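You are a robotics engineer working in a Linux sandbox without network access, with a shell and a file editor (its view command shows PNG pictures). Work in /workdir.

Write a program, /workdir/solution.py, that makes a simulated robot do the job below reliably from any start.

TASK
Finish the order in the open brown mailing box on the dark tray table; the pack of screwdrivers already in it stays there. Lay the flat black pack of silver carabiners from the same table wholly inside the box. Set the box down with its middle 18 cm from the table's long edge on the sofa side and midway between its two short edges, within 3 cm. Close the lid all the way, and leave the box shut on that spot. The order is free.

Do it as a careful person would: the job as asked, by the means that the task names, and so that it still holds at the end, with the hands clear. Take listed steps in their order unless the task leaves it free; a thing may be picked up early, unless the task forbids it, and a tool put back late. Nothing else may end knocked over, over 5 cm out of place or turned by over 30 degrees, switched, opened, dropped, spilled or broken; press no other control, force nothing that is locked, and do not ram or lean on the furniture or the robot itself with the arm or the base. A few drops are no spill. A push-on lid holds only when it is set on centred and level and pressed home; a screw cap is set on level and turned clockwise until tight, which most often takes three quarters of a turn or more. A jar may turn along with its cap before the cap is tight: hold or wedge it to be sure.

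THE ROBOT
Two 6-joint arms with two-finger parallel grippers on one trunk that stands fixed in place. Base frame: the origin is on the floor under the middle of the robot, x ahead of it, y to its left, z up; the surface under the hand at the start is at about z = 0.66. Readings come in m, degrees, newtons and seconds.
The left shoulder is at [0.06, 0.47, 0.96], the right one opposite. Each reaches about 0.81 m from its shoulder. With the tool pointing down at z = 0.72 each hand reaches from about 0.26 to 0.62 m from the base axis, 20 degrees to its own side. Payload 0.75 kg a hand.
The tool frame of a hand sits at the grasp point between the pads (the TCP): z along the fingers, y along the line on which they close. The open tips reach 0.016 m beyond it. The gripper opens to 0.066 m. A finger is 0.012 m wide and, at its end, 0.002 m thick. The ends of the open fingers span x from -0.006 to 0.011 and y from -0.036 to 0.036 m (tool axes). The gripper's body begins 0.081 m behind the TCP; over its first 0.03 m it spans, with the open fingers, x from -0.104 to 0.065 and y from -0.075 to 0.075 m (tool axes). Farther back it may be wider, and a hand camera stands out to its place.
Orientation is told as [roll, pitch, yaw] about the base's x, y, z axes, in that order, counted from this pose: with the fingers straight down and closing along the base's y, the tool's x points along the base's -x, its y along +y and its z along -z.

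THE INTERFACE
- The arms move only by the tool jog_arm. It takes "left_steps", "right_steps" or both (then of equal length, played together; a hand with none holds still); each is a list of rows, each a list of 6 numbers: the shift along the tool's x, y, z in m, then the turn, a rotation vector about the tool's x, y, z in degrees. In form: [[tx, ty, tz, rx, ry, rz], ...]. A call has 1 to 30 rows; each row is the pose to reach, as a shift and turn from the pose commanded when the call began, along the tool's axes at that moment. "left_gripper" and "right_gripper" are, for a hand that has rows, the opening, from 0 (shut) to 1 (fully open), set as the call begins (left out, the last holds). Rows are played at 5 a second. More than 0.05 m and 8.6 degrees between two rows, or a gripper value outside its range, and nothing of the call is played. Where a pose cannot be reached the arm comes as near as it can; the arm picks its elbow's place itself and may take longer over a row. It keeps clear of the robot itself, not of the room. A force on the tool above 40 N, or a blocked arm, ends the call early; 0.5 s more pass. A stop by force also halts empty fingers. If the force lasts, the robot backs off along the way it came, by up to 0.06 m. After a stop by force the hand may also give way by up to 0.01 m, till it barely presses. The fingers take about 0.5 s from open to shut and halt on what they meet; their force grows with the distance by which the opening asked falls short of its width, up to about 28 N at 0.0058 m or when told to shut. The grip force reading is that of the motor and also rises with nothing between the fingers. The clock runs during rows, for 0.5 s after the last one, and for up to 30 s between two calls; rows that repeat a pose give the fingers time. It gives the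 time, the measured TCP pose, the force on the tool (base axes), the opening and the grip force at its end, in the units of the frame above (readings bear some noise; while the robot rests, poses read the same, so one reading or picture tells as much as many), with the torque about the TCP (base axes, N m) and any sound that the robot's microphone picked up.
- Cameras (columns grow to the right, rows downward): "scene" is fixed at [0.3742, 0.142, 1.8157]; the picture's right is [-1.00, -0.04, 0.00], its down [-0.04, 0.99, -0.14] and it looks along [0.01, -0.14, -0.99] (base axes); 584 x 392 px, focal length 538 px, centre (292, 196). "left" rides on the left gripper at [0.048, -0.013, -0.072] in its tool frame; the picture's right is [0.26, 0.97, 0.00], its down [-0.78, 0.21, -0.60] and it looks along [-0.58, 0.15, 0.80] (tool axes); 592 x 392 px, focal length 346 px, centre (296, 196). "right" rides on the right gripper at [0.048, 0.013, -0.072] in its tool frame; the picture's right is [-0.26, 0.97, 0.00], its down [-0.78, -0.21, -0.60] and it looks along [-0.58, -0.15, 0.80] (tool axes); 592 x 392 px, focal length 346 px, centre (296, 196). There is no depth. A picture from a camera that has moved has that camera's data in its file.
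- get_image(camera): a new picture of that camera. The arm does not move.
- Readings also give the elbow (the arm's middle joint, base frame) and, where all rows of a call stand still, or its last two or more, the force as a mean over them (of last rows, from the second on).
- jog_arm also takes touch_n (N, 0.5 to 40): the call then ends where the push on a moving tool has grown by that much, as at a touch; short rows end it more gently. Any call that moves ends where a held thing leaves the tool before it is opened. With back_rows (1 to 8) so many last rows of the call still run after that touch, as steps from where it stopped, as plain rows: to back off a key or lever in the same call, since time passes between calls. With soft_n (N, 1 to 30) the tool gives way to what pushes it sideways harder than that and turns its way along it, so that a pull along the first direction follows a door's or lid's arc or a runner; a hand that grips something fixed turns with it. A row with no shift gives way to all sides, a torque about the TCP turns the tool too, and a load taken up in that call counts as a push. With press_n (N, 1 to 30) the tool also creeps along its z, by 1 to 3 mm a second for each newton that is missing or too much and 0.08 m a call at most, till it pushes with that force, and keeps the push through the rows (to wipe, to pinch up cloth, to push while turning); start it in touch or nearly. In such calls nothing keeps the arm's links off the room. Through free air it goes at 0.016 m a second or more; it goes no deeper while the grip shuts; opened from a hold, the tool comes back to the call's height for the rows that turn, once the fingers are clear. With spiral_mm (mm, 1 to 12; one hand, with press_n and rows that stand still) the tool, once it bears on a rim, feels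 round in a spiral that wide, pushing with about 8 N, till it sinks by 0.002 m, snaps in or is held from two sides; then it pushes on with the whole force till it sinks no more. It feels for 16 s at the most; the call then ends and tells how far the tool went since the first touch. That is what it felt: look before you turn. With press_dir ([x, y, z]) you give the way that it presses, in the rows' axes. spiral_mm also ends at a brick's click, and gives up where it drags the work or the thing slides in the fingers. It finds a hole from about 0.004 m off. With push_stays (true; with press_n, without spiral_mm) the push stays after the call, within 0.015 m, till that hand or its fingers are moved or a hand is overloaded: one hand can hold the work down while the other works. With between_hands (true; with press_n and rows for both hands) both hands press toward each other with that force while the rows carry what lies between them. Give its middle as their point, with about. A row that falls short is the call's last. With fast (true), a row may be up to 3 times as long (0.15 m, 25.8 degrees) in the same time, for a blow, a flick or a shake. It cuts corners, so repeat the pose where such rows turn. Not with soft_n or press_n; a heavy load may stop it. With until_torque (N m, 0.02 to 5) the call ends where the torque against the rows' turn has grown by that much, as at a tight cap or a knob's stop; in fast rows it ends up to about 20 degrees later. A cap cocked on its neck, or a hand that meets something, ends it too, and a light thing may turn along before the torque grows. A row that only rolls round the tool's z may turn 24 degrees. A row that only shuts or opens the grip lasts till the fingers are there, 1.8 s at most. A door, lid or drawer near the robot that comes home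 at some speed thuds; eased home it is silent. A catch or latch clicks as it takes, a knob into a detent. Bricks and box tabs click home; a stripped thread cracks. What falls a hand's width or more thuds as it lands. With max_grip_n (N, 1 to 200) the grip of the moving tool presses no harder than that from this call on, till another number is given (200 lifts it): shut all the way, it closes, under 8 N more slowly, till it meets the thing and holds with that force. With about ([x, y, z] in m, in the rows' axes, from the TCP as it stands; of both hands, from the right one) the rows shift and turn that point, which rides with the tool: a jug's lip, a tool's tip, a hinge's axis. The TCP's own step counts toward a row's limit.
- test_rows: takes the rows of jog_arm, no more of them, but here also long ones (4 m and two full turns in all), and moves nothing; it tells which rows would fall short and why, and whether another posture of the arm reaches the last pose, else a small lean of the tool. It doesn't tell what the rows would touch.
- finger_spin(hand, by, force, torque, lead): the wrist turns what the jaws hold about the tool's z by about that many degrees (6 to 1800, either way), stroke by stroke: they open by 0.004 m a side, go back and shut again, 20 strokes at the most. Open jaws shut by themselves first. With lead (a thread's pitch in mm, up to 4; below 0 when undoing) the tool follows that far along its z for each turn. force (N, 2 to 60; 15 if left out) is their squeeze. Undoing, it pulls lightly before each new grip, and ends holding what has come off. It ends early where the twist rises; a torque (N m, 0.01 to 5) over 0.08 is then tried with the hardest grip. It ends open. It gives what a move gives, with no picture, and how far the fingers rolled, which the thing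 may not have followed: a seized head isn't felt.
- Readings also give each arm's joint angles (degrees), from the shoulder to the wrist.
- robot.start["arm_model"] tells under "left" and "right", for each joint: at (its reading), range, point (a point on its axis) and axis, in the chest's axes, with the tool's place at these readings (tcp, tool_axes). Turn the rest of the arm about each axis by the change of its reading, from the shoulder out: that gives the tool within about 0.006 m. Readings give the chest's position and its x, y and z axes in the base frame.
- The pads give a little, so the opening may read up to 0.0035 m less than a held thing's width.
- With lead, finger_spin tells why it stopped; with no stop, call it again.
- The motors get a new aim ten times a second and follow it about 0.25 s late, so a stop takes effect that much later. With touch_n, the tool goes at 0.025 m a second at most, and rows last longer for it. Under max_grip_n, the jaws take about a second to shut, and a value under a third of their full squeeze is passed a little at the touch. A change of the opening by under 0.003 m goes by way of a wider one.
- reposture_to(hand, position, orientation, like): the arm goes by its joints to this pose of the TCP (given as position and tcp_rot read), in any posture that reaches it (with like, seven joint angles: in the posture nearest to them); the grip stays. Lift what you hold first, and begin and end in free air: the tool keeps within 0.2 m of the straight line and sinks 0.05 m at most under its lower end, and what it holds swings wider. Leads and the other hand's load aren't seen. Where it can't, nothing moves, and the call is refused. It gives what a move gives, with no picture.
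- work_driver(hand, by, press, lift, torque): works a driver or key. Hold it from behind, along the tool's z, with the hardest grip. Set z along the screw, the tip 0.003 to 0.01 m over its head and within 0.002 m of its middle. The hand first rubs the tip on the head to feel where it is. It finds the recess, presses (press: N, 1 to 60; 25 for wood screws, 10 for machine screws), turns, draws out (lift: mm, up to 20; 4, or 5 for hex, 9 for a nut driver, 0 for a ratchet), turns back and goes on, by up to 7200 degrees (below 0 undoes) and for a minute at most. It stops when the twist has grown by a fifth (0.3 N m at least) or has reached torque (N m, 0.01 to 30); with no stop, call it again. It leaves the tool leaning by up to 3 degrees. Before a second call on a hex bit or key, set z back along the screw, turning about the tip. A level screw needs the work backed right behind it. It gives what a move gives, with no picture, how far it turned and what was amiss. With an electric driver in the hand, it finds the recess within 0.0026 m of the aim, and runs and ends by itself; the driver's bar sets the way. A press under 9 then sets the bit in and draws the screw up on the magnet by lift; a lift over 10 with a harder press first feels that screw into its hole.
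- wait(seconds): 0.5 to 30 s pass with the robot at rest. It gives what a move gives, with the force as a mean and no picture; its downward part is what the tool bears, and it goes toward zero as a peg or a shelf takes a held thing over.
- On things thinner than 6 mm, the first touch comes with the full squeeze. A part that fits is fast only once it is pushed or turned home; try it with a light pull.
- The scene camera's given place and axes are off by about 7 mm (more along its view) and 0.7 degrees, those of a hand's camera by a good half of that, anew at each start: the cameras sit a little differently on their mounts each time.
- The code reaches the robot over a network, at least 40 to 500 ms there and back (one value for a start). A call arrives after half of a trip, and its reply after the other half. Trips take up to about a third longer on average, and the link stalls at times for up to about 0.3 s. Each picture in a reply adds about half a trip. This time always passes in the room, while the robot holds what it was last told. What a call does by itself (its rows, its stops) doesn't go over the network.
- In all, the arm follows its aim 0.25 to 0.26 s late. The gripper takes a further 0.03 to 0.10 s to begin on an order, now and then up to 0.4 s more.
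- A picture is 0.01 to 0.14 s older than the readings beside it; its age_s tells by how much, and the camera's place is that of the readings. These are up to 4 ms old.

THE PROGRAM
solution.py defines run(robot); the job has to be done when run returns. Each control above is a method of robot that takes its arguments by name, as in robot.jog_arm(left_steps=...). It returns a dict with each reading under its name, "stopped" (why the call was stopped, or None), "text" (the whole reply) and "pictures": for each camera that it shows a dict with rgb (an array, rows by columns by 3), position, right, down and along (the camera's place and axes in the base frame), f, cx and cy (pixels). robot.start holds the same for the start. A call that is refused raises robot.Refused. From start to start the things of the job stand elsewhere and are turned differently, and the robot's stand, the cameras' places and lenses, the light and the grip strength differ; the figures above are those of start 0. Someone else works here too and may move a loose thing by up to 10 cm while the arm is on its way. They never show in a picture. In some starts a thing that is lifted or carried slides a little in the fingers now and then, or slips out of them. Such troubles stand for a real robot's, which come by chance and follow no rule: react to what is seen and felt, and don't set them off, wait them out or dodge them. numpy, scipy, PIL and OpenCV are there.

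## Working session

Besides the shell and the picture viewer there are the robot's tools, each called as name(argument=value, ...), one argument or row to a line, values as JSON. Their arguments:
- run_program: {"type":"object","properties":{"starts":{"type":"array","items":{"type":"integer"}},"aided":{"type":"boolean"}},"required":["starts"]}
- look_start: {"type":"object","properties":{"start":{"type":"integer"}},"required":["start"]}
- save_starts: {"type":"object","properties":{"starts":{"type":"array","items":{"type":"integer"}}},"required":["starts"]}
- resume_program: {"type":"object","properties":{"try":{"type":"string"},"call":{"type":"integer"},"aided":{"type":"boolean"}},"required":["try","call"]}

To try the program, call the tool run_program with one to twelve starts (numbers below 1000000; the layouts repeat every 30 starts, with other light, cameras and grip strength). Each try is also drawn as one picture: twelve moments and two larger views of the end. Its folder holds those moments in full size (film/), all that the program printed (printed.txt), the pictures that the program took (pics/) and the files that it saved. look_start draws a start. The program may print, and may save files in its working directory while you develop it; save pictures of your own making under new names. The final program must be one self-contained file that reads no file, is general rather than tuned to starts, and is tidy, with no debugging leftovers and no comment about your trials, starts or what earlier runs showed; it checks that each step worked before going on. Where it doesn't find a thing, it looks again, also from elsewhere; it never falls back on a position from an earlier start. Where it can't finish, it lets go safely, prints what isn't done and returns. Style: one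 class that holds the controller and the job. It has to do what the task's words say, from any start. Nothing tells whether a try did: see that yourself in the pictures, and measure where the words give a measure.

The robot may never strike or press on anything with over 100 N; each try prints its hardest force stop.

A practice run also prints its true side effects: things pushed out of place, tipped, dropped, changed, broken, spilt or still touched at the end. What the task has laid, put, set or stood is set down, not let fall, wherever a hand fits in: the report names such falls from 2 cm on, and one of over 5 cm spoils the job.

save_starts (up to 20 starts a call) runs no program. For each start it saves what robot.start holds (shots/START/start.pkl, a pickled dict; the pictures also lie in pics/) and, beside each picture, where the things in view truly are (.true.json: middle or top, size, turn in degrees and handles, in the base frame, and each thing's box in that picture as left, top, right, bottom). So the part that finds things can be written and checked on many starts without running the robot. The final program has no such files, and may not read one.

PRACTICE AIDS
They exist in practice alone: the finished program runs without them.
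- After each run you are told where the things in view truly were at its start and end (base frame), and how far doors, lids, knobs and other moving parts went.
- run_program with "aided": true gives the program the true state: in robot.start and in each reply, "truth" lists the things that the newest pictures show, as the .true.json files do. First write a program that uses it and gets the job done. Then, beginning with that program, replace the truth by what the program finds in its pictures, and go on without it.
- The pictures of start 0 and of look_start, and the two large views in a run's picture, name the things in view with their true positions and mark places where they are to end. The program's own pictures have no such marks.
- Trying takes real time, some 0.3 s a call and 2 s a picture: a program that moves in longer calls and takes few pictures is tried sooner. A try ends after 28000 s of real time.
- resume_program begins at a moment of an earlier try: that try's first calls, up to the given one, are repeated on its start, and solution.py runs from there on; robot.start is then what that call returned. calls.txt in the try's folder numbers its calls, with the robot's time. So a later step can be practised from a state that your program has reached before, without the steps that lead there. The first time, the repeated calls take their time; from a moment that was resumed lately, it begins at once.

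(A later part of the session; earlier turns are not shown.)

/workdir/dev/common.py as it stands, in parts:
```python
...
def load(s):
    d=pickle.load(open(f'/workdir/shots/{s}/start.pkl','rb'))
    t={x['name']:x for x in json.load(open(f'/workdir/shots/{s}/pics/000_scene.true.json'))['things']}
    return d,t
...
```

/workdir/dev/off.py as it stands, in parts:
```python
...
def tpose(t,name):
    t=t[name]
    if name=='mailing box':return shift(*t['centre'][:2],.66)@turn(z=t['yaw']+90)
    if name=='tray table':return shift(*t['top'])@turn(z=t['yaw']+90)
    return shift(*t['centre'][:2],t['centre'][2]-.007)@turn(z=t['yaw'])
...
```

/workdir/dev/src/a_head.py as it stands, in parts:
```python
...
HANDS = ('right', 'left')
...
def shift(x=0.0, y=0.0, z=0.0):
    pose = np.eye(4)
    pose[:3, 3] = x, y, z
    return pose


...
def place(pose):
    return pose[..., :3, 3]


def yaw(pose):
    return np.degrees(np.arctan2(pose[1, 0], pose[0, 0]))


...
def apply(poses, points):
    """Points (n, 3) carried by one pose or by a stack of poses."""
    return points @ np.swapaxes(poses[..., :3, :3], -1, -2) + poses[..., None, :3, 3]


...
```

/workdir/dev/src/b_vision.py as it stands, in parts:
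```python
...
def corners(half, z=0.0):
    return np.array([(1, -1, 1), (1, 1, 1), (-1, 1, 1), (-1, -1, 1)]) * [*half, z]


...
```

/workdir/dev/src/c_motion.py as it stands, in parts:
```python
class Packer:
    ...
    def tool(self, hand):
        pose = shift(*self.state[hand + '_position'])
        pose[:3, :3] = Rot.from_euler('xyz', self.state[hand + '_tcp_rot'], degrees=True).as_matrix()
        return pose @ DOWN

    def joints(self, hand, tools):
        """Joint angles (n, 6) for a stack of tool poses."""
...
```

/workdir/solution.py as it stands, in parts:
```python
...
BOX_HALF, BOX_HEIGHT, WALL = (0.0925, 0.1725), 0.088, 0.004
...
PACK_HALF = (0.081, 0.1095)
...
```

```bash
cd /workdir/dev; cat common.py e3.py e4.py e5.py e6.py t6.py t7.py; ls ../runs; cat ../shots/0/pics/000_scene.true.json | head -80
```

```text
import json,pickle,numpy as np,cv2
from PIL import Image
from scipy.spatial.transform import Rotation as Rot
def load(s):
    d=pickle.load(open(f'/workdir/shots/{s}/start.pkl','rb'))
    t={x['name']:x for x in json.load(open(f'/workdir/shots/{s}/pics/000_scene.true.json'))['things']}
    return d,t
def proj(c,P):
    P=np.asarray(P,float)-np.asarray(c['position'])
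    z=P@np.asarray(c['along'])
    return np.stack([c['cx']+c['f']*(P@np.asarray(c['right']))/z,c['cy']+c['f']*(P@np.asarray(c['down']))/z],-1)
def ray(c,u,v):
    return np.asarray(c['along'])+(u-c['cx'])/c['f']*np.asarray(c['right'])+(v-c['cy'])/c['f']*np.asarray(c['down'])
def onz(c,u,v,z):
    r=ray(c,u,v);p=np.asarray(c['position']);return p+r*(z-p[2])/r[2]
def ortho(c,z,x0,x1,y0,y1,res):
    # picture up = +x, picture right = -y
    xs=np.arange(x1,x0,-res);ys=np.arange(y1,y0,-res)
    X,Y=np.meshgrid(xs,ys,indexing='ij')
    uv=proj(c,np.stack([X,Y,np.full_like(X,z)],-1)).astype(np.float32)-0.5
    return cv2.remap(c['rgb'],uv[...,0],uv[...,1],cv2.INTER_CUBIC)
def loadpic(path):
    c=json.load(open(path.replace('.png','.json')))
    c={k:(np.array(v) if isinstance(v,list) else v) for k,v in c.items()}
    c['rgb']=np.array(Image.open(path).convert('RGB'))
    return c
def run(robot):
    b=B(robot);h='right'
    b.go('left',[.33,.42,1.05],rpy(0,0,0))
    b.go('left',[.33,.26,.83],rv([1,0,0],-30)@rpy(0,0,-80))
    c=np.array(b.truth['mailing box']['centre'])
    K=('mailing',)
    b.go(h,[c[0]-.06,c[1],.9],rv([0,1,0],-15)@rpy(0,0,180),grip=1)
    b.go(h,[c[0]-.06,c[1],.83]);b.pic(h);b.tp('TRUE',K)
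    c=np.array(b.truth['mailing box']['centre'])
    b.go(h,[c[0]-.06,c[1],.735]);b.pic(h);b.tp('TRUE',K)
    b.go(h,[c[0]-.0925-.03,c[1],.735],step=.006);b.pic('left');b.tp('TRUE',K)
    b.go(h,[c[0]-.0925-.015,c[1],.735],step=.006)
    b.go(h,[c[0]-.0925-.015,c[1],.9]);b.pic('scene');b.tp('TRUE',K)
    H=np.array(b.truth['mailing box lid']['pivot'])
    def P(th,r,off,y,lean):
        t=np.radians(th);R=rv([1,0,0],lean)@rpy(0,0,-90)
        return H+r*np.array([-np.cos(t),0,np.sin(t)])+off*np.array([np.sin(t),0,np.cos(t)])+[0,y,0]-.016*R[:,2],R
    b.go(h,[.42,-.2,1.0],rpy(0,0,-90),grip=0)
    b.go(h,*P(100,.26,.03,-.13,50))
    b.go(h,*P(100,.155,.03,-.12,50));b.pic('left');b.tp('TRUE',K)
    for th in (95,85,75,65,55,45,35,25,15,8):
        b.go(h,*P(th,.155,.004,-.12,50*min(1,th/70)),step=.008);b.tp('TRUE',K)
        if th in(65,35,8):b.pic('left');b.tp('TRUE',K)
    b.go(h,*P(30,.155,.004,-.12,0),step=.008);b.pic('left');b.tp('TRUE',K)
    b.go(h,*P(25,.17,.004,0,0),step=.02)
    for off in (.03,.02,.015,.01,.005,0,-.004,-.008):
        b.go(h,*P(0,.17,off,0,0),step=.004);b.tp('TRUE',K)
    b.pic('left');b.tp('TRUE',K)
    b.go(h,*P(0,.17,.12,0,0),step=.01);b.pic('left');b.pic(h);b.tp('TRUE',K)
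    b.last=robot.wait(seconds=20);b.pic('scene');b.tp('TRUE',K)
def run(robot):
    b=B(robot);rng=np.random.default_rng(1);log=[]
    b.go('left',[.33,.42,1.05],rpy(0,0,0));h='right'
    def rec(): log.append((b.cmd[h],{k:v for k,v in b.last.items() if k.startswith(h)}))
    rec()
    for i in range(14):
        p=rng.uniform([.3,-.25,.81],[.44,0,.88]);R=Rot.from_rotvec(rng.normal(0,.1,3)).as_matrix()@rpy(0,0,rng.uniform(60,120))
        b.go(h,p,R);rec()
        for j in range(4):
            sz=[.02,.01,.004,.004][j]
            b.go(h,b.cmd[h][0]+rng.normal(0,sz,3).clip(-.02,.02),Rot.from_rotvec(rng.normal(0,sz*2,3)).as_matrix()@b.cmd[h][1],step=.005);rec()
    pickle.dump((robot.start['arm_model'],log),open('log.pkl','wb'))
    print('#####')
    K=('mailing',)
    b.go('left',[.33,.26,.83],rv([1,0,0],-30)@rpy(0,0,-80));b.pic('left')
    H=np.array(b.truth['mailing box lid']['pivot'])
    def P(th,r,off,y,lean):
        t=np.radians(th);R=rv([1,0,0],lean)@rpy(0,0,-90)
        return H+r*np.array([-np.cos(t),0,np.sin(t)])+off*np.array([np.sin(t),0,np.cos(t)])+[0,y,0]-.016*R[:,2],R
    b.go(h,[.42,-.3,.95],rpy(0,0,-90),grip=0)
    b.go(h,[.45,-.3,.92],P(100,.155,.03,-.12,65)[1])
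    b.go(h,*P(100,.155,.03,-.23,65))
    b.go(h,*P(100,.155,.03,-.12,65));b.pic('left');b.tp('TRUE',K)
    for th in (95,85,75,65,55,45,35,25,15,8):
        b.go(h,*P(th,.155,.004,-.12,65*min(1,th/70)),step=.008);b.tp('TRUE',K)
        if th in(65,35,8):b.pic('left');b.tp('TRUE',K)
    b.go(h,*P(30,.155,.004,-.12,0),step=.008);b.pic('left');b.tp('TRUE',K)
    b.go(h,*P(25,.17,.004,0,0),step=.02)
    for off in (.03,.02,.015,.01,.005,0,-.004,-.008):
        b.go(h,*P(0,.17,off,0,0),step=.004);b.tp('TRUE',K)
    b.pic('left');b.tp('TRUE',K)
    b.go(h,*P(0,.17,.12,0,0),step=.01);b.pic('left');b.pic(h);b.tp('TRUE',K)
    b.last=robot.wait(seconds=20);b.pic('scene');b.tp('TRUE',K)
def experiment(r):
    b=Dev(r)
    def go(h,*T): return b.follow(h,b.swing(h,[b.tool(h),*T]))
    def pic(c,tag): r.tag=tag;return b.look(c)
    park={h:shift(.24,.5*SIDE[h],1.1)@DOWN for h in HANDS}
    for h in HANDS: go(h,park[h])
    pic('scene','parked')
    box,pack=r.pose('mailing box'),r.pose('carabiner pack')
    h='left' if box[1,3]>.03 else 'right';s=SIDE[h]
    odd=abs(yaw(box))>20
    lean=0 if odd else 18
    fl=-90 if h=='right' else 90
    T=lambda z,f:box@shift(-.041,.037+.035*s-.07*odd,z-.66)@turn(y=0 if odd else -15)@turn(x=-s*lean)@turn(z=f)@DOWN
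    if int(box[0,3]*1000)%3==0 and not odd: fl=-fl
    go(h,T(1.0,fl),T(.88,fl));pic(h,'box88')
    b.settle(h,T(.80,fl));pic(h,'box80')
    b.settle(h,shift(-.03,.03*s,0)@T(.80,fl)@turn(z=10));b.settle(h,T(.80,fl));pic(h,'box80b')
    go(h,T(.88,fl))
    if not odd:
        W=lambda z:box@shift(-.06,0,z-.66)@turn(y=-20)@DOWN
        go(h,W(.88));b.settle(h,W(.79));pic(h,'wall');pic('scene','wall');go(h,W(.88))
    P=pack@shift(.041,-.037,.18)@turn(z=90)@DOWN;P[0,3]=max(P[0,3],.3)
    h2='left' if P[1,3]>0 else 'right'
    if h2!=h: go(h,park[h])
    go(h2,shift(z=.06)@P,P);pic(h2,'pack')
    if int(box[0,3]*1000)%5==0 and not odd:
        go(h2,shift(.30,.2*SIDE[h2],.88)@turn(z=-150*SIDE[h2])@DOWN)
        for z in(.82,.76):
            b.settle(h2,shift(.30,.2*SIDE[h2],z)@turn(y=35)@turn(z=-170*SIDE[h2])@DOWN);pic(h2,'plat')
def experiment(r):
    b=Dev(r)
    def go(h,*T,**k): return b.follow(h,b.swing(h,[b.tool(h),*T]),**k)
    def pic(c,tag): r.tag=tag;return b.look(c)
    for h in HANDS: go(h,REST[h],free=False);b.take_up(h)
    pic('scene','parked')
    box,pack=r.pose('mailing box'),r.pose('carabiner pack')
    if int(box[0,3]*1000)%3: return
    h='left' if pack[1,3]>0 else 'right'
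    for f,lean in((90,20),(-90,0)):
        P=pack@shift(.041,-.037,.016)@turn(z=f)@turn(y=-lean)@DOWN;P[0,3]=max(P[0,3],.31)
        go(h,shift(z=.2)@P,shift(z=.11)@P);pic(h,'pack11')
        if pack[0,3]+.041*pack[0,0]>.3:
            b.settle(h,shift(z=.04)@P);pic(h,'pack4')
        go(h,shift(z=.2)@P)
from off import *
def cases():
    for run in sorted(glob.glob('../runs/01[23]_*')):
        m,b,p=next(runpics(run));yield m['start'],m['layout'],p
    for s in range(40):
        d,t=load(s);b=Packer(types.SimpleNamespace(start=d));yield s,t,b.annotate('scene',d['pictures']['scene'])
for s,t,p in list(cases())[int(sys.argv[1])::2]:
    tab,box=find_table_and_box(p);z=box[0][2,3]-.66
    box=fit(p,brownness(p),box_marks,shift(z=tab[0][2,3]-box[0][2,3])@box[0],(.008,.008,0,0,0,1),(.008,.004,.002))
    e=diff(tab[0],tpose(t,'tray table'))
    print(s,e,np.array(tab[1:]).round(2),round(z*1000),(diff(box[0],tpose(t,'mailing box'))-e)[[0,1,3]],np.array(box[1:]).round(2))
from off import *
T=[];D=[]
for run in sorted(glob.glob('../runs/01[23]_*')):
    if len(glob.glob(run+'/pics/*.png'))<5:continue
    for m,b,p in runpics(run,True):
        if not m['tag'].startswith('pack'):continue
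        t=tpose(m['truth'],'carabiner pack');t0=time.time()
        F=find(p,brightness(p),pack_marks,t,.13,range(0,360,4),.002,(.008,.008,.008,3,3,3));f=F[0]
        L=shift(.041,-.037);d=inv(t@L)@f[0]@L
        print(m['start'],m['tag'],m['cam'],(b.mount[m['cam']]*1000).round(1),(place(d)*1000).round(1),Rot.from_matrix(d[:3,:3]).as_rotvec(degrees=True).round(1),np.array([g[1:] for g in F]).round(2).ravel(),'%.1fs'%(time.time()-t0))
        T.append(draw(p,[(pack_marks,f[0])]));D.append((p,f))
pickle.dump(D,open('packs.pkl','wb'))
sheet(T,4,sc=.83)
003_start11
004_start13
005_start13
006_start5
007_start13
008_start27
009_start8
010_start8
011_start14
011_start44
012_start101
012_start90
012_start93
013_start100
013_start102
013_start103
013_start104
013_start91
013_start92
013_start94
013_start95
013_start96
013_start97
013_start98
013_start99
{"time_s": 0.0, "things": [{"name": "carabiner pack", "centre": [0.283, -0.104, 0.667], "size": [0.162, 0.219, 0.014], "yaw": -92.0, "tilt": 0, "foot_top_z": [0.66, 0.673], "box": [281, 121, 385, 201]}, {"name": "mailing box", "centre": [0.51, 0.017, 0.704], "size": [0.345, 0.185, 0.088], "yaw": -90.0, "tilt": 0, "foot_top_z": [0.66, 0.748], "box": [169, 121, 273, 296]}, {"name": "tray table", "top": [0.407, 0.0, 0.66], "size": [0.54, 0.36], "yaw": -90.0}, {"name": "mailing box lid", "centre": [0.62, 0.017, 0.855], "handles": [[0.612, 0.017, 0.937]], "moves": "turns", "axis": [0.0, 1.0, 0.0], "pivot": [0.603, 0.017, 0.749], "now": 100.0, "shut_open": [0.0, 100.0], "box": [121, 89, 180, 298]}, {"name": "screwdriver pack", "centre": [0.508, 0.017, 0.678], "size": [0.132, 0.281, 0.028], "yaw": 0.0, "tilt": 0, "foot_top_z": [0.664, 0.692], "box": [191, 145, 260, 278]}]}
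```

View /workdir/start0/pics/000_scene.png

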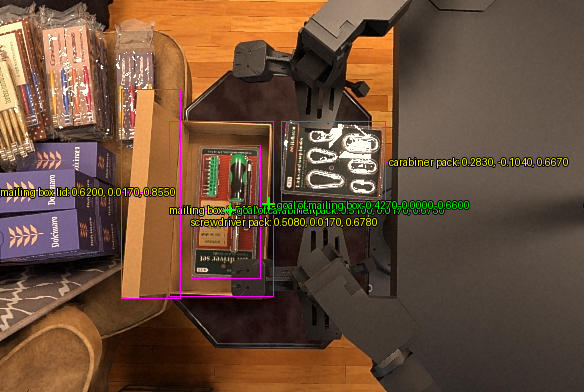

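```bash
cd /workdir/dev; cat > lay.py <<'E'
from off import *
for s in range(30):
    d,t=load(s);tab,box,pack=[tpose(t,n) for n in('tray table','mailing box','carabiner pack')]
    link=place(pack@shift(.041,-.037));c=apply(pack,corners(PACK_HALF));cb=apply(inv(box),c)
    sd=inv(box)@tpose(t,'screwdriver pack')
    print(s,'tab',place(tab)[:2],round(yaw(tab)),'box',place(box)[:2],round(yaw(box)),'pack',place(pack)[:2],round(yaw(pack)),'link',link[:2],'xmin %.3f'%c[:,0].min(),'gap to box %.3f'%(-BOX_HALF[0]-cb[:,0].max()),'sd',place(sd)[:2],round(yaw(sd)),[k for k in t if k not in('carabiner pack','mailing box','tray table','mailing box lid','screwdriver pack')])
E
python3 lay.py
```

```text
0 tab [0.407 0.   ] 0 box [0.51  0.017] 0 pack [ 0.283 -0.104] -92 link [ 0.245 -0.144] xmin 0.171 gap to box 0.022 sd [-0.002  0.   ] 0 []
1 tab [0.407 0.   ] 0 box [0.496 0.016] 0 pack [ 0.299 -0.149] -177 link [ 0.256 -0.114] xmin 0.212 gap to box 0.018 sd [-0.002  0.   ] 0 []
2 tab [0.407 0.05 ] 0 box [0.477 0.056] 0 pack [ 0.265 -0.057] 4 link [ 0.308 -0.091] xmin 0.177 gap to box 0.031 sd [-0.002  0.   ] 0 []
3 tab [0.407 0.05 ] 0 box [0.53 0.03] 0 pack [ 0.295 -0.072] -14 link [ 0.326 -0.118] xmin 0.190 gap to box 0.037 sd [-0.002  0.   ] 0 []
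4 tab [0.407 0.   ] 0 box [ 0.493 -0.004] 0 pack [0.285 0.056] -12 link [0.317 0.011] xmin 0.183 gap to box 0.014 sd [-0.002  0.   ] 0 []Traceback (most recent call last):
  File "/workdir/dev/lay.py", line 5, in <module>
    sd=inv(box)@tpose(t,'screwdriver pack')
                ~~~~~^^^^^^^^^^^^^^^^^^^^^^
  File "/workdir/dev/off.py", line 20, in tpose
    t=t[name]
      ~^^^^^^
KeyError: 'screwdriver pack'
```

```bash
cd /workdir; ls runs/008_start27 runs/008_start27/film runs/010_start8; ls runs/*.png 2>/dev/null
```

```text
runs/008_start27:
calls.txt
film
film.png
pics
printed.txt
solution.py

runs/008_start27/film:
00_0s.png
01_20s.png
02_46s.png
03_58s.png
04_78s.png
05_102s.png
06_117s.png
07_144s.png
08_172s.png
09_199s.png
10_244s.png
11_252s.png

runs/010_start8:
calls.txt
film
film.png
pics
printed.txt
solution.py
```

```bash
cd /workdir/dev; sed -i "s/    sd=inv.*/    pass/; s/,'sd',place(sd)\[:2\],round(yaw(sd))//" lay.py; python3 lay.py
```

```text
0 tab [0.407 0.   ] 0 box [0.51  0.017] 0 pack [ 0.283 -0.104] -92 link [ 0.245 -0.144] xmin 0.171 gap to box 0.022 []
1 tab [0.407 0.   ] 0 box [0.496 0.016] 0 pack [ 0.299 -0.149] -177 link [ 0.256 -0.114] xmin 0.212 gap to box 0.018 []
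2 tab [0.407 0.05 ] 0 box [0.477 0.056] 0 pack [ 0.265 -0.057] 4 link [ 0.308 -0.091] xmin 0.177 gap to box 0.031 []
3 tab [0.407 0.05 ] 0 box [0.53 0.03] 0 pack [ 0.295 -0.072] -14 link [ 0.326 -0.118] xmin 0.190 gap to box 0.037 []
4 tab [0.407 0.   ] 0 box [ 0.493 -0.004] 0 pack [0.285 0.056] -12 link [0.317 0.011] xmin 0.183 gap to box 0.014 []
5 tab [ 0.457 -0.05 ] 0 box [ 0.568 -0.054] 0 pack [ 0.344 -0.142] 14 link [ 0.393 -0.168] xmin 0.239 gap to box 0.026 []
6 tab [0.407 0.   ] 0 box [0.474 0.019] 0 pack [0.268 0.012] 172 link [0.233 0.054] xmin 0.173 gap to box 0.018 []
7 tab [ 0.407 -0.05 ] 0 box [ 0.514 -0.033] 0 pack [ 0.288 -0.07 ] 167 link [ 0.256 -0.025] xmin 0.184 gap to box 0.030 []
8 tab [ 0.407 -0.05 ] 0 box [ 0.543 -0.044] 0 pack [ 0.288 -0.027] -16 link [ 0.317 -0.074] xmin 0.180 gap to box 0.054 []
9 tab [ 0.457 -0.05 ] 0 box [ 0.528 -0.042] 0 pack [ 0.313 -0.047] -179 link [ 0.271 -0.011] xmin 0.230 gap to box 0.040 []
10 tab [0.407 0.05 ] 0 box [0.506 0.035] 0 pack [ 0.301 -0.056] -9 link [ 0.336 -0.099] xmin 0.204 gap to box 0.015 []
11 tab [0.252 0.323] 45 box [0.325 0.407] 45 pack [0.276 0.165] -132 link [0.221 0.159] xmin 0.140 gap to box 0.027 ['tape measure card', 'tape measure']
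12 tab [0.457 0.15 ] 0 box [0.58  0.158] 0 pack [0.342 0.03 ] -174 link [0.297 0.063] xmin 0.250 gap to box 0.053 []
13 tab [ 0.407 -0.05 ] 0 box [ 0.547 -0.032] 0 pack [ 0.286 -0.18 ] 7 link [ 0.331 -0.212] xmin 0.192 gap to box 0.075 []
14 tab [ 0.407 -0.05 ] 0 box [ 0.484 -0.066] 0 pack [ 0.285 -0.047] -176 link [ 0.242 -0.013] xmin 0.197 gap to box 0.018 []
15 tab [0.407 0.   ] 0 box [0.488 0.005] 0 pack [ 0.296 -0.099] -176 link [ 0.253 -0.065] xmin 0.208 gap to box 0.011 []
16 tab [0.407 0.05 ] 0 box [0.529 0.06 ] 0 pack [ 0.307 -0.108] -3 link [ 0.346 -0.147] xmin 0.220 gap to box 0.043 []
17 tab [0.407 0.05 ] 0 box [0.505 0.037] 0 pack [ 0.314 -0.015] -179 link [0.272 0.021] xmin 0.231 gap to box 0.016 []
18 tab [0.457 0.05 ] 0 box [0.577 0.065] 0 pack [ 0.334 -0.003] -162 link [0.284 0.02 ] xmin 0.223 gap to box 0.040 []
19 tab [0.457 0.05 ] 0 box [0.536 0.06 ] 0 pack [ 0.34 -0.03] 0 link [ 0.381 -0.067] xmin 0.259 gap to box 0.022 []
20 tab [ 0.407 -0.05 ] 0 box [ 0.507 -0.061] 0 pack [ 0.28  -0.091] 168 link [ 0.248 -0.046] xmin 0.178 gap to box 0.033 []
21 tab [0.407 0.   ] 0 box [ 0.497 -0.004] 0 pack [ 0.281 -0.119] 168 link [ 0.249 -0.074] xmin 0.179 gap to box 0.022 []
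22 tab [ 0.407 -0.05 ] 0 box [ 0.536 -0.038] 0 pack [ 0.303 -0.116] -106 link [ 0.256 -0.145] xmin 0.175 gap to box 0.013 []
23 tab [0.407 0.   ] 0 box [0.498 0.012] 0 pack [ 0.264 -0.093] 179 link [ 0.224 -0.055] xmin 0.181 gap to box 0.059 []
24 tab [0.407 0.   ] 0 box [ 0.538 -0.02 ] 0 pack [ 0.284 -0.096] 86 link [ 0.324 -0.058] xmin 0.169 gap to box 0.047 []
25 tab [0.407 0.   ] 0 box [0.496 0.017] 0 pack [ 0.273 -0.117] 10 link [ 0.32  -0.146] xmin 0.174 gap to box 0.032 []
26 tab [0.407 0.   ] 0 box [ 0.503 -0.015] 0 pack [ 0.3   -0.056] -3 link [ 0.339 -0.095] xmin 0.213 gap to box 0.024 []
27 tab [ 0.457 -0.05 ] 0 box [ 0.529 -0.033] 0 pack [ 0.34 -0.13] 0 link [ 0.381 -0.167] xmin 0.259 gap to box 0.015 []
28 tab [0.407 0.05 ] 0 box [0.543 0.039] 0 pack [ 0.291 -0.02 ] -14 link [ 0.322 -0.066] xmin 0.186 gap to box 0.054 []
29 tab [ 0.407 -0.05 ] 0 box [ 0.541 -0.045] 0 pack [ 0.294 -0.043] 137 link [0.289 0.012] xmin 0.160 gap to box 0.021 []
```

View /workdir/runs/008_start27/film.png

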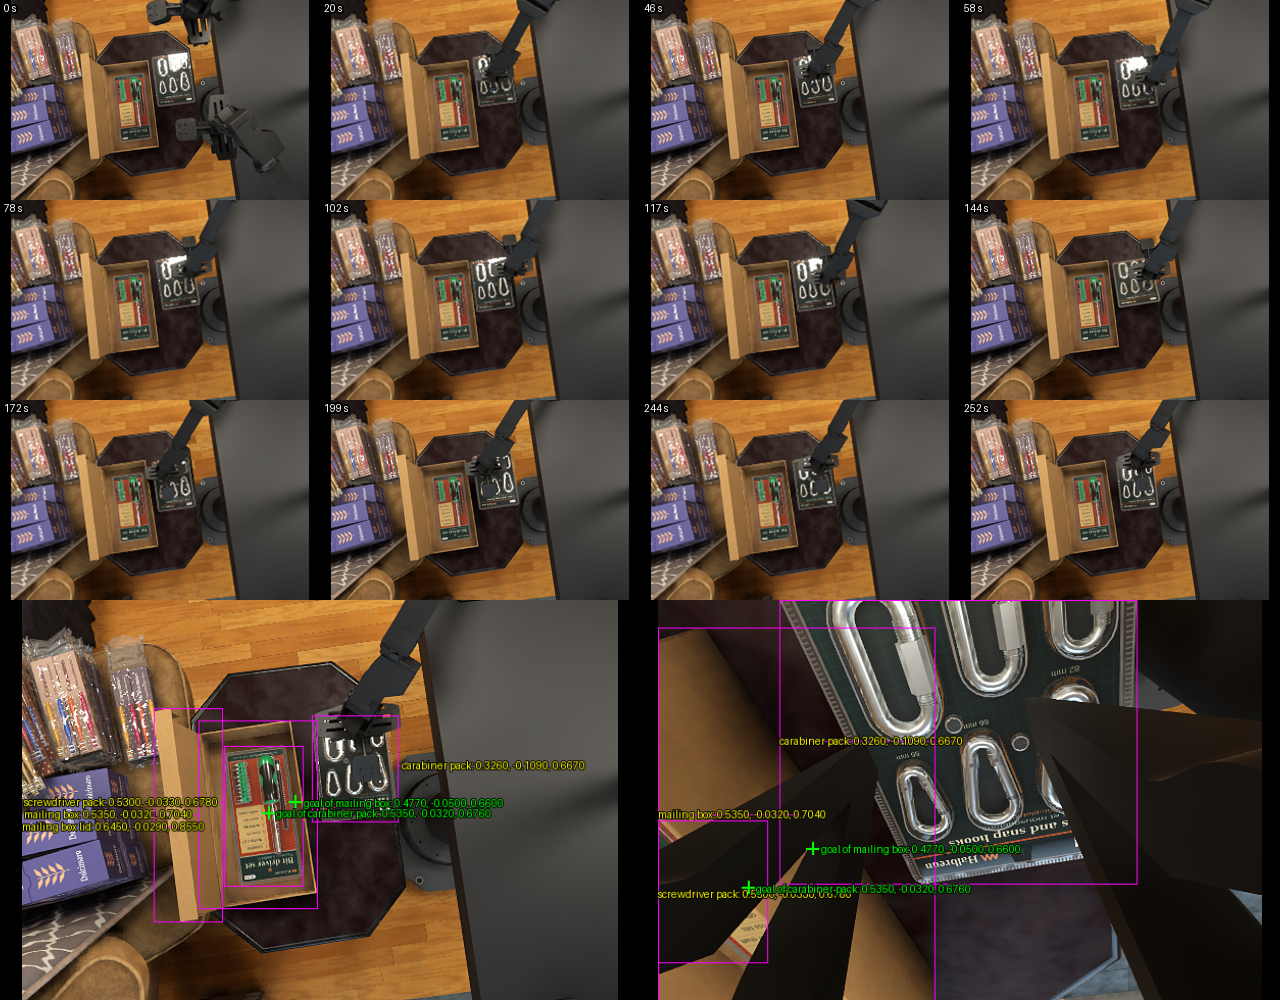

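```bash
cd /workdir; cat dev/e2.py; for r in 005_start13 006_start5 007_start13 008_start27; do echo == $r; grep -v '^$' runs/$r/printed.txt | grep -v '^ *#[0-9]* *t' | cut -c1-260 | grep -iE "TRUE|####|grip|left the|thud" | head -50; done
```

```text
def eul(R): return Rot.from_matrix(R).as_euler('xyz',degrees=True).round(1)
def run(robot):
    b=B(robot);h='right'
    b.go('left',[.33,.42,1.05],rpy(0,0,0))
    for G,op,sg in (([.005,-.003],.042,-90),([-.0475,-.018],.046,-90),([-.0475,-.006],.050,-90),([.041,-.037],.055,90),([-.0095,-.048],.043,90)):
        print('==== grasp',G)
        t=b.truth['carabiner pack']
        p=np.array(t['centre'])-[0,0,.007];R=rz(t['yaw'])
        def aim(z): return p+R@[G[0],G[1],z+.016],R@rpy(0,0,sg)
        def look(**k):
            c=b.pic(h);q,Q,v,seen,*_=(fit_pack if "tilt" in k else find_pack)(c,h,p,R,**k);m,M=b.pose(h)
            print('FIT',q,eul(Q),round(v,2),round(seen,2),'tip in pack',Q.T@(m+M[:,2]*.016-q),eul(Q.T@M@R0))
            return (q,Q) if v>(.2 if 'tilt' in k else .4) else (p,R)
        b.go(h,*aim(.07),grip=1)
        p,R=look(shift=.008)
        b.reach(h,*aim(.04),n=1)
        p,R=look(shift=.006)
        b.reach(h,*aim(.024),grip=op/.066,n=2)
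        b.go(h,b.cmd[h][0]-[0,0,.045],step=.003,touch_n=12)
        look(shift=.004,tilt=1.5)
        b.go(h,b.cmd[h][0]-[0,0,.003],grip=0,hold=4)
        p,R=look(shift=.004,tilt=1.5)
        for dz in (.04,.025,.025):
            m=b.pose(h)[0]
            b.go(h,b.cmd[h][0]+[0,0,dz],step=.006)
            p=p+b.pose(h)[0]-m
            p,R=look(shift=.004,tilt=4);b.tp('TRUE','carab')
        b.last=robot.wait(seconds=15);b.pic('scene');b.tp('TRUE','carab')
        b.go(h,b.cmd[h][0]-[0,0,.08],step=.008)
        b.go(h,b.cmd[h][0],grip=op/.066,hold=3)
        b.go(h,b.cmd[h][0]+[0,0,.1]);b.pic('scene');b.tp('TRUE','carab')
== 005_start13
t46.0 right cmd [ 0.2917 -0.1675  0.6794] err [ 0.0014 -0.0037  0.0136] rerr [-0.6 -0.2  0.1] F [4.8, 6.0, -8.4] op 0.0 25.5 stopped in row 8 (right hand): the held thing left the tool; the commanded pose is now the measured one
== 006_start5
TRUE {'carabinerack': ([0.374, -0.068, 0.667], 15.0, 0, [0.66, 0.673], None)}
TRUE {'carabinerack': ([0.374, -0.068, 0.667], 15.0, 0, [0.66, 0.673], None)}
TRUE {'carabinerack': ([0.374, -0.068, 0.667], 15.0, 0, [0.66, 0.673], None)}
TRUE {'carabinerack': ([0.36, -0.073, 0.667], 14.0, 0, [0.66, 0.673], None)}
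    b.go(h,b.cmd[h][0],grip=0,hold=4)
    return s.play(h,poses,grip,verbose,**kw)
== 007_start13
TRUE {'carabinerack': ([0.28, -0.185, 0.673], 7.0, 3, [0.66, 0.685], None)}
TRUE {'carabinerack': ([0.28, -0.186, 0.685], 7.0, 9, [0.66, 0.711], None)}
TRUE {'carabinerack': ([0.278, -0.186, 0.686], 7.0, 10, [0.66, 0.713], None)}
TRUE {'carabinerack': ([0.281, -0.183, 0.667], 8.0, 0, [0.66, 0.673], None)}
TRUE {'carabinerack': ([0.282, -0.183, 0.667], 8.0, 0, [0.66, 0.673], None)}
TRUE {'carabinerack': ([0.282, -0.183, 0.667], 8.0, 0, [0.66, 0.673], None)}
TRUE {'carabinerack': ([0.282, -0.183, 0.667], 8.0, 0, [0.66, 0.673], None)}
TRUE {'carabinerack': ([0.282, -0.183, 0.667], 8.0, 0, [0.66, 0.673], None)}
    return s.play(h,poses,grip,verbose,**kw)
== 008_start27
TRUE {'carabinerack': ([0.332, -0.134, 0.692], 0.0, 12, [0.662, 0.721], None)}
TRUE {'carabinerack': ([0.332, -0.126, 0.667], 2.0, 0, [0.66, 0.673], None)}
t29.1 right cmd [ 0.3391 -0.1301  0.7641] err [-0.0014 -0.003  -0.0323] rerr [-1.2  0.7 -0. ] F [-2.1, -2.8, 0.8] op 0.0 25.4 stopped in row 1 (right hand): the held thing left the tool; the commanded pose is now the measured one
  TEXT ['stopped in row 1 (right hand): the held thing left the tool; the commanded pose is now the measured one']
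TRUE {'carabinerack': ([0.332, -0.126, 0.667], 2.0, 0, [0.66, 0.673], None)}
TRUE {'carabinerack': ([0.332, -0.126, 0.667], 2.0, 0, [0.66, 0.673], None)}
TRUE {'carabinerack': ([0.329, -0.114, 0.667], 0.0, 0, [0.66, 0.673], None)}
TRUE {'carabinerack': ([0.325, -0.118, 0.686], 1.0, 4, [0.674, 0.699], None)}
t75.0 right cmd [ 0.2815 -0.1295  0.7397] err [-0.0014 -0.004  -0.0095] rerr [-1.   0.7 -0. ] F [0.5, -0.1, 0.8] op 0.0 25.7 stopped in row 5 (right hand): the held thing left the tool; the commanded pose is now the measured one
  TEXT ['stopped in row 5 (right hand): the held thing left the tool; the commanded pose is now the measured one']
TRUE {'carabinerack': ([0.324, -0.115, 0.667], 1.0, 0, [0.66, 0.673], None)}
TRUE {'carabinerack': ([0.324, -0.115, 0.667], 1.0, 0, [0.66, 0.673], None)}
TRUE {'carabinerack': ([0.324, -0.115, 0.667], 1.0, 0, [0.66, 0.673], None)}
TRUE {'carabinerack': ([0.348, -0.11, 0.667], 1.0, 0, [0.66, 0.673], None)}
TRUE {'carabinerack': ([0.341, -0.112, 0.692], 1.0, 13, [0.66, 0.724], None)}
TRUE {'carabinerack': ([0.341, -0.11, 0.717], 2.0, 23, [0.666, 0.768], None)}
TRUE {'carabinerack': ([0.34, -0.111, 0.741], 2.0, 23, [0.689, 0.793], None)}
TRUE {'carabinerack': ([0.34, -0.111, 0.744], 2.0, 25, [0.69, 0.798], None)}
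TRUE {'carabinerack': ([0.343, -0.109, 0.667], 1.0, 0, [0.66, 0.673], None)}
TRUE {'carabinerack': ([0.337, -0.114, 0.689], 1.0, 1, [0.68, 0.697], None)}
TRUE {'carabinerack': ([0.338, -0.113, 0.714], 0.0, 1, [0.705, 0.723], None)}
TRUE {'carabinerack': ([0.338, -0.112, 0.74], 1.0, 1, [0.732, 0.749], None)}
TRUE {'carabinerack': ([0.337, -0.112, 0.743], 1.0, 1, [0.733, 0.752], None)}
TRUE {'carabinerack': ([0.34, -0.11, 0.667], 1.0, 0, [0.66, 0.673], None)}
TRUE {'carabinerack': ([0.339, -0.112, 0.686], 0.0, 9, [0.66, 0.713], None)}
TRUE {'carabinerack': ([0.338, -0.116, 0.667], 0.0, 0, [0.66, 0.673], None)}
t227.3 right cmd [ 0.3284 -0.1598  0.7716] err [-0.0002 -0.0012 -0.0294] rerr [-0.4  0.1  0.1] F [-3.7, -3.5, 0.2] op 0.0 25.9 stopped in row 1 (right hand): the held thing left the tool; the commanded pose is now the measured one
  TEXT ['stopped in row 1 (right hand): the held thing left the tool; the commanded pose is now the measured one']
TRUE {'carabinerack': ([0.338, -0.116, 0.667], 0.0, 0, [0.66, 0.673], None)}
TRUE {'carabinerack': ([0.338, -0.116, 0.667], 0.0, 0, [0.66, 0.673], None)}
TRUE {'carabinerack': ([0.326, -0.109, 0.667], -1.0, 0, [0.66, 0.673], None)}
```

```bash
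cd /workdir/dev; cat > /tmp/a.py <<'E'
import sys;sys.path.insert(0,'/workdir/dev')
from off import *
d,t=load(0);b=Packer(types.SimpleNamespace(start=d))
for h in HANDS:
    m=d['arm_model'][h];print(h,m['range'],d[h+'_joint angles'],np.degrees(b.joints(h,b.tool(h)[None])),b.shoulder[h])
d,t=load(11)
for k,v in t.items():print(v)
E
python3 /tmp/a.py; ls ../runs/010_start8/pics ../runs/003_start11/pics; ls ../runs/012_start101/pics
```

```text
right [[-175.0, 175.0], [-104.0, 70.0], [0.0, 0.0], [2.0, 178.0], [-175.0, 175.0], [-105.0, 126.0], [-175.0, 175.0]] [52.2, 18.2, 0.0, 68.9, 0.0, 93.8, 52.1] [[ 52.151 -60.583  57.597  -0.035  93.846  52.146]] [ 0.06 -0.47  0.96]
left [[-175.0, 175.0], [-104.0, 70.0], [0.0, 0.0], [2.0, 178.0], [-175.0, 175.0], [-105.0, 126.0], [-175.0, 175.0]] [51.1, 12.6, 0.0, 76.7, 0.1, 91.4, 51.0] [[-51.092 -66.14   65.388  -0.075  91.455 -51.091]] [0.06 0.47 0.96]
{'name': 'carabiner pack', 'centre': [0.276, 0.165, 0.667], 'size': [0.162, 0.219, 0.014], 'yaw': -132.0, 'tilt': 0, 'foot_top_z': [0.66, 0.673], 'box': [228, 171, 300, 266]}
{'name': 'mailing box', 'centre': [0.325, 0.407, 0.704], 'size': [0.345, 0.185, 0.088], 'yaw': -45.0, 'tilt': 0, 'foot_top_z': [0.66, 0.748], 'box': [309, 81, 394, 233]}
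{'name': 'tray table', 'top': [0.252, 0.323, 0.66], 'size': [0.54, 0.36], 'yaw': -45.0}
{'name': 'mailing box lid', 'centre': [0.403, 0.485, 0.855], 'handles': [[0.398, 0.48, 0.937]], 'moves': 'turns', 'axis': [-0.71, 0.71, 0.0], 'pivot': [0.391, 0.473, 0.749], 'now': 100.0, 'shut_open': [0.0, 100.0], 'box': [389, 46, 430, 229]}
{'name': 'tape measure card', 'centre': [0.689, -0.548, 0.806], 'size': [0.098, 0.194, 0.013], 'yaw': -45.0, 'tilt': 0, 'foot_top_z': [0.8, 0.813]}
{'name': 'tape measure', 'centre': [0.656, -0.581, 0.822], 'size': [0.081, 0.074, 0.04], 'yaw': -45.0, 'tilt': 0, 'foot_top_z': [0.802, 0.842]}
../runs/003_start11/pics:
000_left.json
000_left.png
000_right.json
000_right.png
000_scene.json
000_scene.png

../runs/010_start8/pics:
000_left.json
000_left.png
000_right.json
000_right.png
000_scene.json
000_scene.png
007_right.json
007_right.png
009_right.json
009_right.png
012_left.json
012_left.png
015_scene.json
015_scene.png
000_left.json
000_left.png
000_right.json
000_right.png
000_scene.json
000_scene.png
003_scene.json
003_scene.png
006_left.json
006_left.png
009_left.json
009_left.png
015_left.json
015_left.png
019_left.json
019_left.png
```

```bash
cd /workdir/dev; ls ../runs/011_start14/pics | grep png; cat mont.py; grep -v '^$' ../runs/011_start14/printed.txt | sed -n '/#####/,$p' | cut -c1-200 | tail -48
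```

```text
000_left.png
000_right.png
000_scene.png
092_left.png
099_left.png
105_left.png
109_left.png
114_left.png
116_left.png
128_left.png
130_left.png
131_right.png
134_scene.png
import sys
from PIL import Image, ImageDraw
# mont.py out cols scale files...
out,cols,sc=sys.argv[1],int(sys.argv[2]),float(sys.argv[3]);fs=sys.argv[4:]
w,h=int(592*sc),int(392*sc)
W=Image.new('RGB',(w*cols,h*((len(fs)+cols-1)//cols)))
for i,f in enumerate(fs):
    im=Image.open(f).convert('RGB');k=min(w/im.width,h/im.height);im=im.resize((int(im.width*k),int(im.height*k)),Image.LANCZOS)
    ImageDraw.Draw(im).text((3,3),'/'.join(f.split('/')[-3::2]),fill=(0,255,255))
    W.paste(im,(w*(i%cols),h*(i//cols)))
W.save(out)
t127.0 right cmd [ 0.6335 -0.2005  0.9032] err [-0.001  -0.0013 -0.0028] rerr [-0.1  0.3  0.3] F [-29.5, -4.9, 3.2] op 0.0 22.6 None
TRUE {'mailing bbox': ([0.484, -0.066, 0.704], -90.0, 0, [0.66, 0.748], None), 'mailing blid': ([0.593, -0.066, 0.855], None, None, None, 99.7)}
t129.2 right cmd [ 0.5945 -0.2005  0.9098] err [-0.0008 -0.0014 -0.0248] rerr [-0.3  2.1  0.1] F [26.5, 3.2, -6.3] op 0.0 22.6 None
TRUE {'mailing bbox': ([0.484, -0.066, 0.704], -90.0, 0, [0.66, 0.748], None), 'mailing blid': ([0.571, -0.066, 0.856], None, None, None, 87.5)}
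t130.8 right cmd [ 0.5675 -0.2005  0.9105] err [-0.001  -0.0012 -0.0224] rerr [-0.2  1.9  0.2] F [22.6, 2.9, -7.2] op 0.0 23.0 None
TRUE {'mailing bbox': ([0.484, -0.066, 0.704], -90.0, 0, [0.66, 0.748], None), 'mailing blid': ([0.547, -0.066, 0.852], None, None, None, 74.6)}
t132.4 right cmd [ 0.5407 -0.2005  0.9065] err [-0.0004 -0.0009 -0.0199] rerr [-0.2  1.8  0.2] F [20.9, 1.7, -8.3] op 0.0 22.7 None
TRUE {'mailing bbox': ([0.484, -0.066, 0.704], -90.0, 0, [0.66, 0.748], None), 'mailing blid': ([0.469, -0.066, 0.756], None, None, None, 4.6)}
t133.9 right cmd [ 0.5151 -0.1999  0.8991] err [ 0.0006  0.0001 -0.0177] rerr [0.2 1.7 0.3] F [19.3, 3.0, -7.5] op 0.0 22.6 None
TRUE {'mailing bbox': ([0.484, -0.066, 0.704], -90.0, 0, [0.66, 0.748], None), 'mailing blid': ([0.469, -0.066, 0.756], None, None, None, 4.6)}
TRUE {'mailing bbox': ([0.484, -0.066, 0.704], -90.0, 0, [0.66, 0.748], None), 'mailing blid': ([0.469, -0.066, 0.756], None, None, None, 4.6)}
t135.9 right cmd [ 0.4914 -0.1984  0.8883] err [ 0.0003  0.0005 -0.0163] rerr [0.  1.3 0.1] F [18.4, 3.0, -7.8] op 0.0 23.1 None
TRUE {'mailing bbox': ([0.484, -0.066, 0.704], -90.0, 0, [0.66, 0.748], None), 'mailing blid': ([0.469, -0.066, 0.756], None, None, None, 4.6)}
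t137.7 right cmd [ 0.4702 -0.1967  0.8734] err [-0.0008 -0.0002 -0.0163] rerr [-0.1  1.6  0.3] F [17.9, 4.4, -6.3] op 0.0 22.7 None
TRUE {'mailing bbox': ([0.484, -0.066, 0.704], -90.0, 0, [0.66, 0.748], None), 'mailing blid': ([0.469, -0.066, 0.756], None, None, None, 4.6)}
t139.3 right cmd [ 0.4523 -0.1946  0.8547] err [-0.0004  0.0007 -0.0156] rerr [0.  1.3 0. ] F [17.3, 6.0, -5.8] op 0.0 22.7 None
TRUE {'mailing bbox': ([0.484, -0.066, 0.704], -90.0, 0, [0.66, 0.748], None), 'mailing blid': ([0.469, -0.066, 0.756], None, None, None, 4.6)}
TRUE {'mailing bbox': ([0.484, -0.066, 0.704], -90.0, 0, [0.66, 0.748], None), 'mailing blid': ([0.469, -0.066, 0.756], None, None, None, 4.6)}
t141.3 right cmd [ 0.4382 -0.1923  0.8328] err [-0.0001  0.0003 -0.0102] rerr [-0.2  0.6 -0. ] F [8.7, 2.2, -2.5] op 0.0 22.9 None
TRUE {'mailing bbox': ([0.484, -0.066, 0.704], -90.0, 0, [0.66, 0.748], None), 'mailing blid': ([0.469, -0.066, 0.756], None, None, None, 4.6)}
t142.9 right cmd [ 0.4283 -0.1899  0.8085] err [ 0.0003 -0.0007 -0.0011] rerr [ 0.3 -0.1 -0. ] F [-13.2, -8.7, 1.1] op 0.0 22.9 None
TRUE {'mailing bbox': ([0.484, -0.066, 0.704], -90.0, 0, [0.66, 0.748], None), 'mailing blid': ([0.469, -0.066, 0.756], None, None, None, 4.6)}
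t144.2 right cmd [ 0.4241 -0.1881  0.7904] err [-0.0008 -0.0013 -0.0015] rerr [ 0.2 -0.  -0.2] F [-12.1, -10.2, 2.4] op 0.0 23.1 None
TRUE {'mailing bbox': ([0.484, -0.066, 0.704], -90.0, 0, [0.66, 0.748], None), 'mailing blid': ([0.469, -0.066, 0.756], None, None, None, 4.6)}
TRUE {'mailing bbox': ([0.484, -0.066, 0.704], -90.0, 0, [0.66, 0.748], None), 'mailing blid': ([0.469, -0.066, 0.756], None, None, None, 4.6)}
t147.0 right cmd [ 0.4448 -0.186   0.846 ] err [-0.0026 -0.0017 -0.0097] rerr [-0.2  0.5 -0.3] F [-9.7, -8.1, -3.2] op 0.0 22.9 None
TRUE {'mailing bbox': ([0.484, -0.066, 0.704], -90.0, 0, [0.66, 0.748], None), 'mailing blid': ([0.469, -0.066, 0.756], None, None, None, 4.6)}
t149.7 right cmd [ 0.4246 -0.066   0.8405] err [ 0.0021  0.0002 -0.0022] rerr [ 0.  -0.1  0.1] F [-16.5, -18.8, 0.6] op 0.0 23.1 None
t153.1 right cmd [ 0.407 -0.066  0.795] err [0.0034 0.0021 0.0021] rerr [ 0.3 -0.5  0.1] F [3.2, 4.6, 5.6] op 0.0 22.3 None
TRUE {'mailing bbox': ([0.484, -0.066, 0.704], -90.0, 0, [0.66, 0.748], None), 'mailing blid': ([0.469, -0.066, 0.756], None, None, None, 4.6)}
t154.4 right cmd [ 0.407 -0.066  0.785] err [0.0032 0.002  0.0012] rerr [ 0.2 -0.4  0.1] F [2.6, 3.2, 5.4] op 0.0 22.3 None
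TRUE {'mailing bbox': ([0.484, -0.066, 0.704], -90.0, 0, [0.66, 0.748], None), 'mailing blid': ([0.469, -0.066, 0.756], None, None, None, 4.6)}
t155.7 right cmd [ 0.407 -0.066  0.78 ] err [0.003  0.002  0.0016] rerr [ 0.2 -0.4  0.1] F [2.3, 2.1, 4.9] op 0.0 22.7 None
TRUE {'mailing bbox': ([0.484, -0.066, 0.704], -90.0, 0, [0.66, 0.748], None), 'mailing blid': ([0.469, -0.066, 0.756], None, None, None, 4.6)}
t156.9 right cmd [ 0.407 -0.066  0.775] err [0.0034 0.0023 0.0035] rerr [ 0.3 -0.5  0.1] F [1.6, 1.3, 7.2] op 0.0 23.0 None
TRUE {'mailing bbox': ([0.484, -0.066, 0.704], -90.0, 0, [0.66, 0.748], None), 'mailing blid': ([0.469, -0.066, 0.756], None, None, None, 4.3)}
t158.1 right cmd [ 0.407 -0.066  0.77 ] err [0.0034 0.0022 0.0034] rerr [ 0.3 -0.5  0.1] F [1.7, 0.9, 6.4] op 0.0 22.1 None
TRUE {'mailing bbox': ([0.484, -0.066, 0.704], -90.0, 0, [0.66, 0.748], None), 'mailing blid': ([0.469, -0.066, 0.753], None, None, None, 2.7)}
t159.3 right cmd [ 0.407 -0.066  0.765] err [0.0032 0.0024 0.0037] rerr [ 0.4 -0.6  0.1] F [3.4, 3.4, 8.2] op 0.0 22.7 None
TRUE {'mailing bbox': ([0.484, -0.066, 0.704], -90.0, 0, [0.66, 0.748], None), 'mailing blid': ([0.469, -0.066, 0.75], None, None, None, 1.0)}
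t160.5 right cmd [ 0.407 -0.066  0.761] err [0.0032 0.0023 0.0046] rerr [ 0.4 -0.6  0.1] F [4.3, 4.1, 9.2] op 0.0 22.8 None
TRUE {'mailing bbox': ([0.484, -0.066, 0.704], -90.0, 0, [0.66, 0.748], None), 'mailing blid': ([0.469, -0.066, 0.748], None, None, None, -0.0)}
t161.7 right cmd [ 0.407 -0.066  0.757] err [0.0034 0.0024 0.0085] rerr [ 0.4 -0.6  0.1] F [0.5, -0.8, 14.5] op 0.0 22.5 None
TRUE {'mailing bbox': ([0.484, -0.066, 0.704], -90.0, 0, [0.66, 0.748], None), 'mailing blid': ([0.469, -0.066, 0.748], None, None, None, -0.0)}
TRUE {'mailing bbox': ([0.484, -0.066, 0.704], -90.0, 0, [0.66, 0.748], None), 'mailing blid': ([0.469, -0.066, 0.748], None, None, None, -0.0)}
t165.5 right cmd [ 0.407 -0.066  0.885] err [-0.0029 -0.0022 -0.0257] rerr [-1.9  1.4  0.2] F [-2.0, -1.6, -9.3] op 0.0 22.8 None
TRUE {'mailing bbox': ([0.484, -0.066, 0.704], -90.0, 0, [0.66, 0.748], None), 'mailing blid': ([0.469, -0.066, 0.748], None, None, None, -0.0)}
TRUE {'mailing bbox': ([0.484, -0.066, 0.704], -90.0, 0, [0.66, 0.748], None), 'mailing blid': ([0.469, -0.066, 0.748], None, None, None, -0.0)}
```

View /workdir/runs/012_start101/pics/003_scene.png

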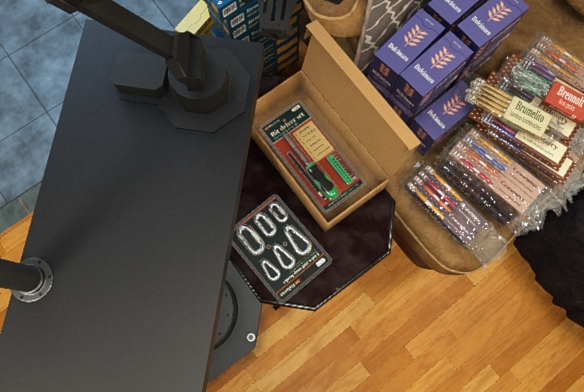

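```bash
cd /workdir/dev; P=../runs/011_start14/pics; python3 mont.py /tmp/m.png 2 1 $P/116_left.png $P/130_left.png $P/131_right.png $P/134_scene.png
```

```text
(no output)
```

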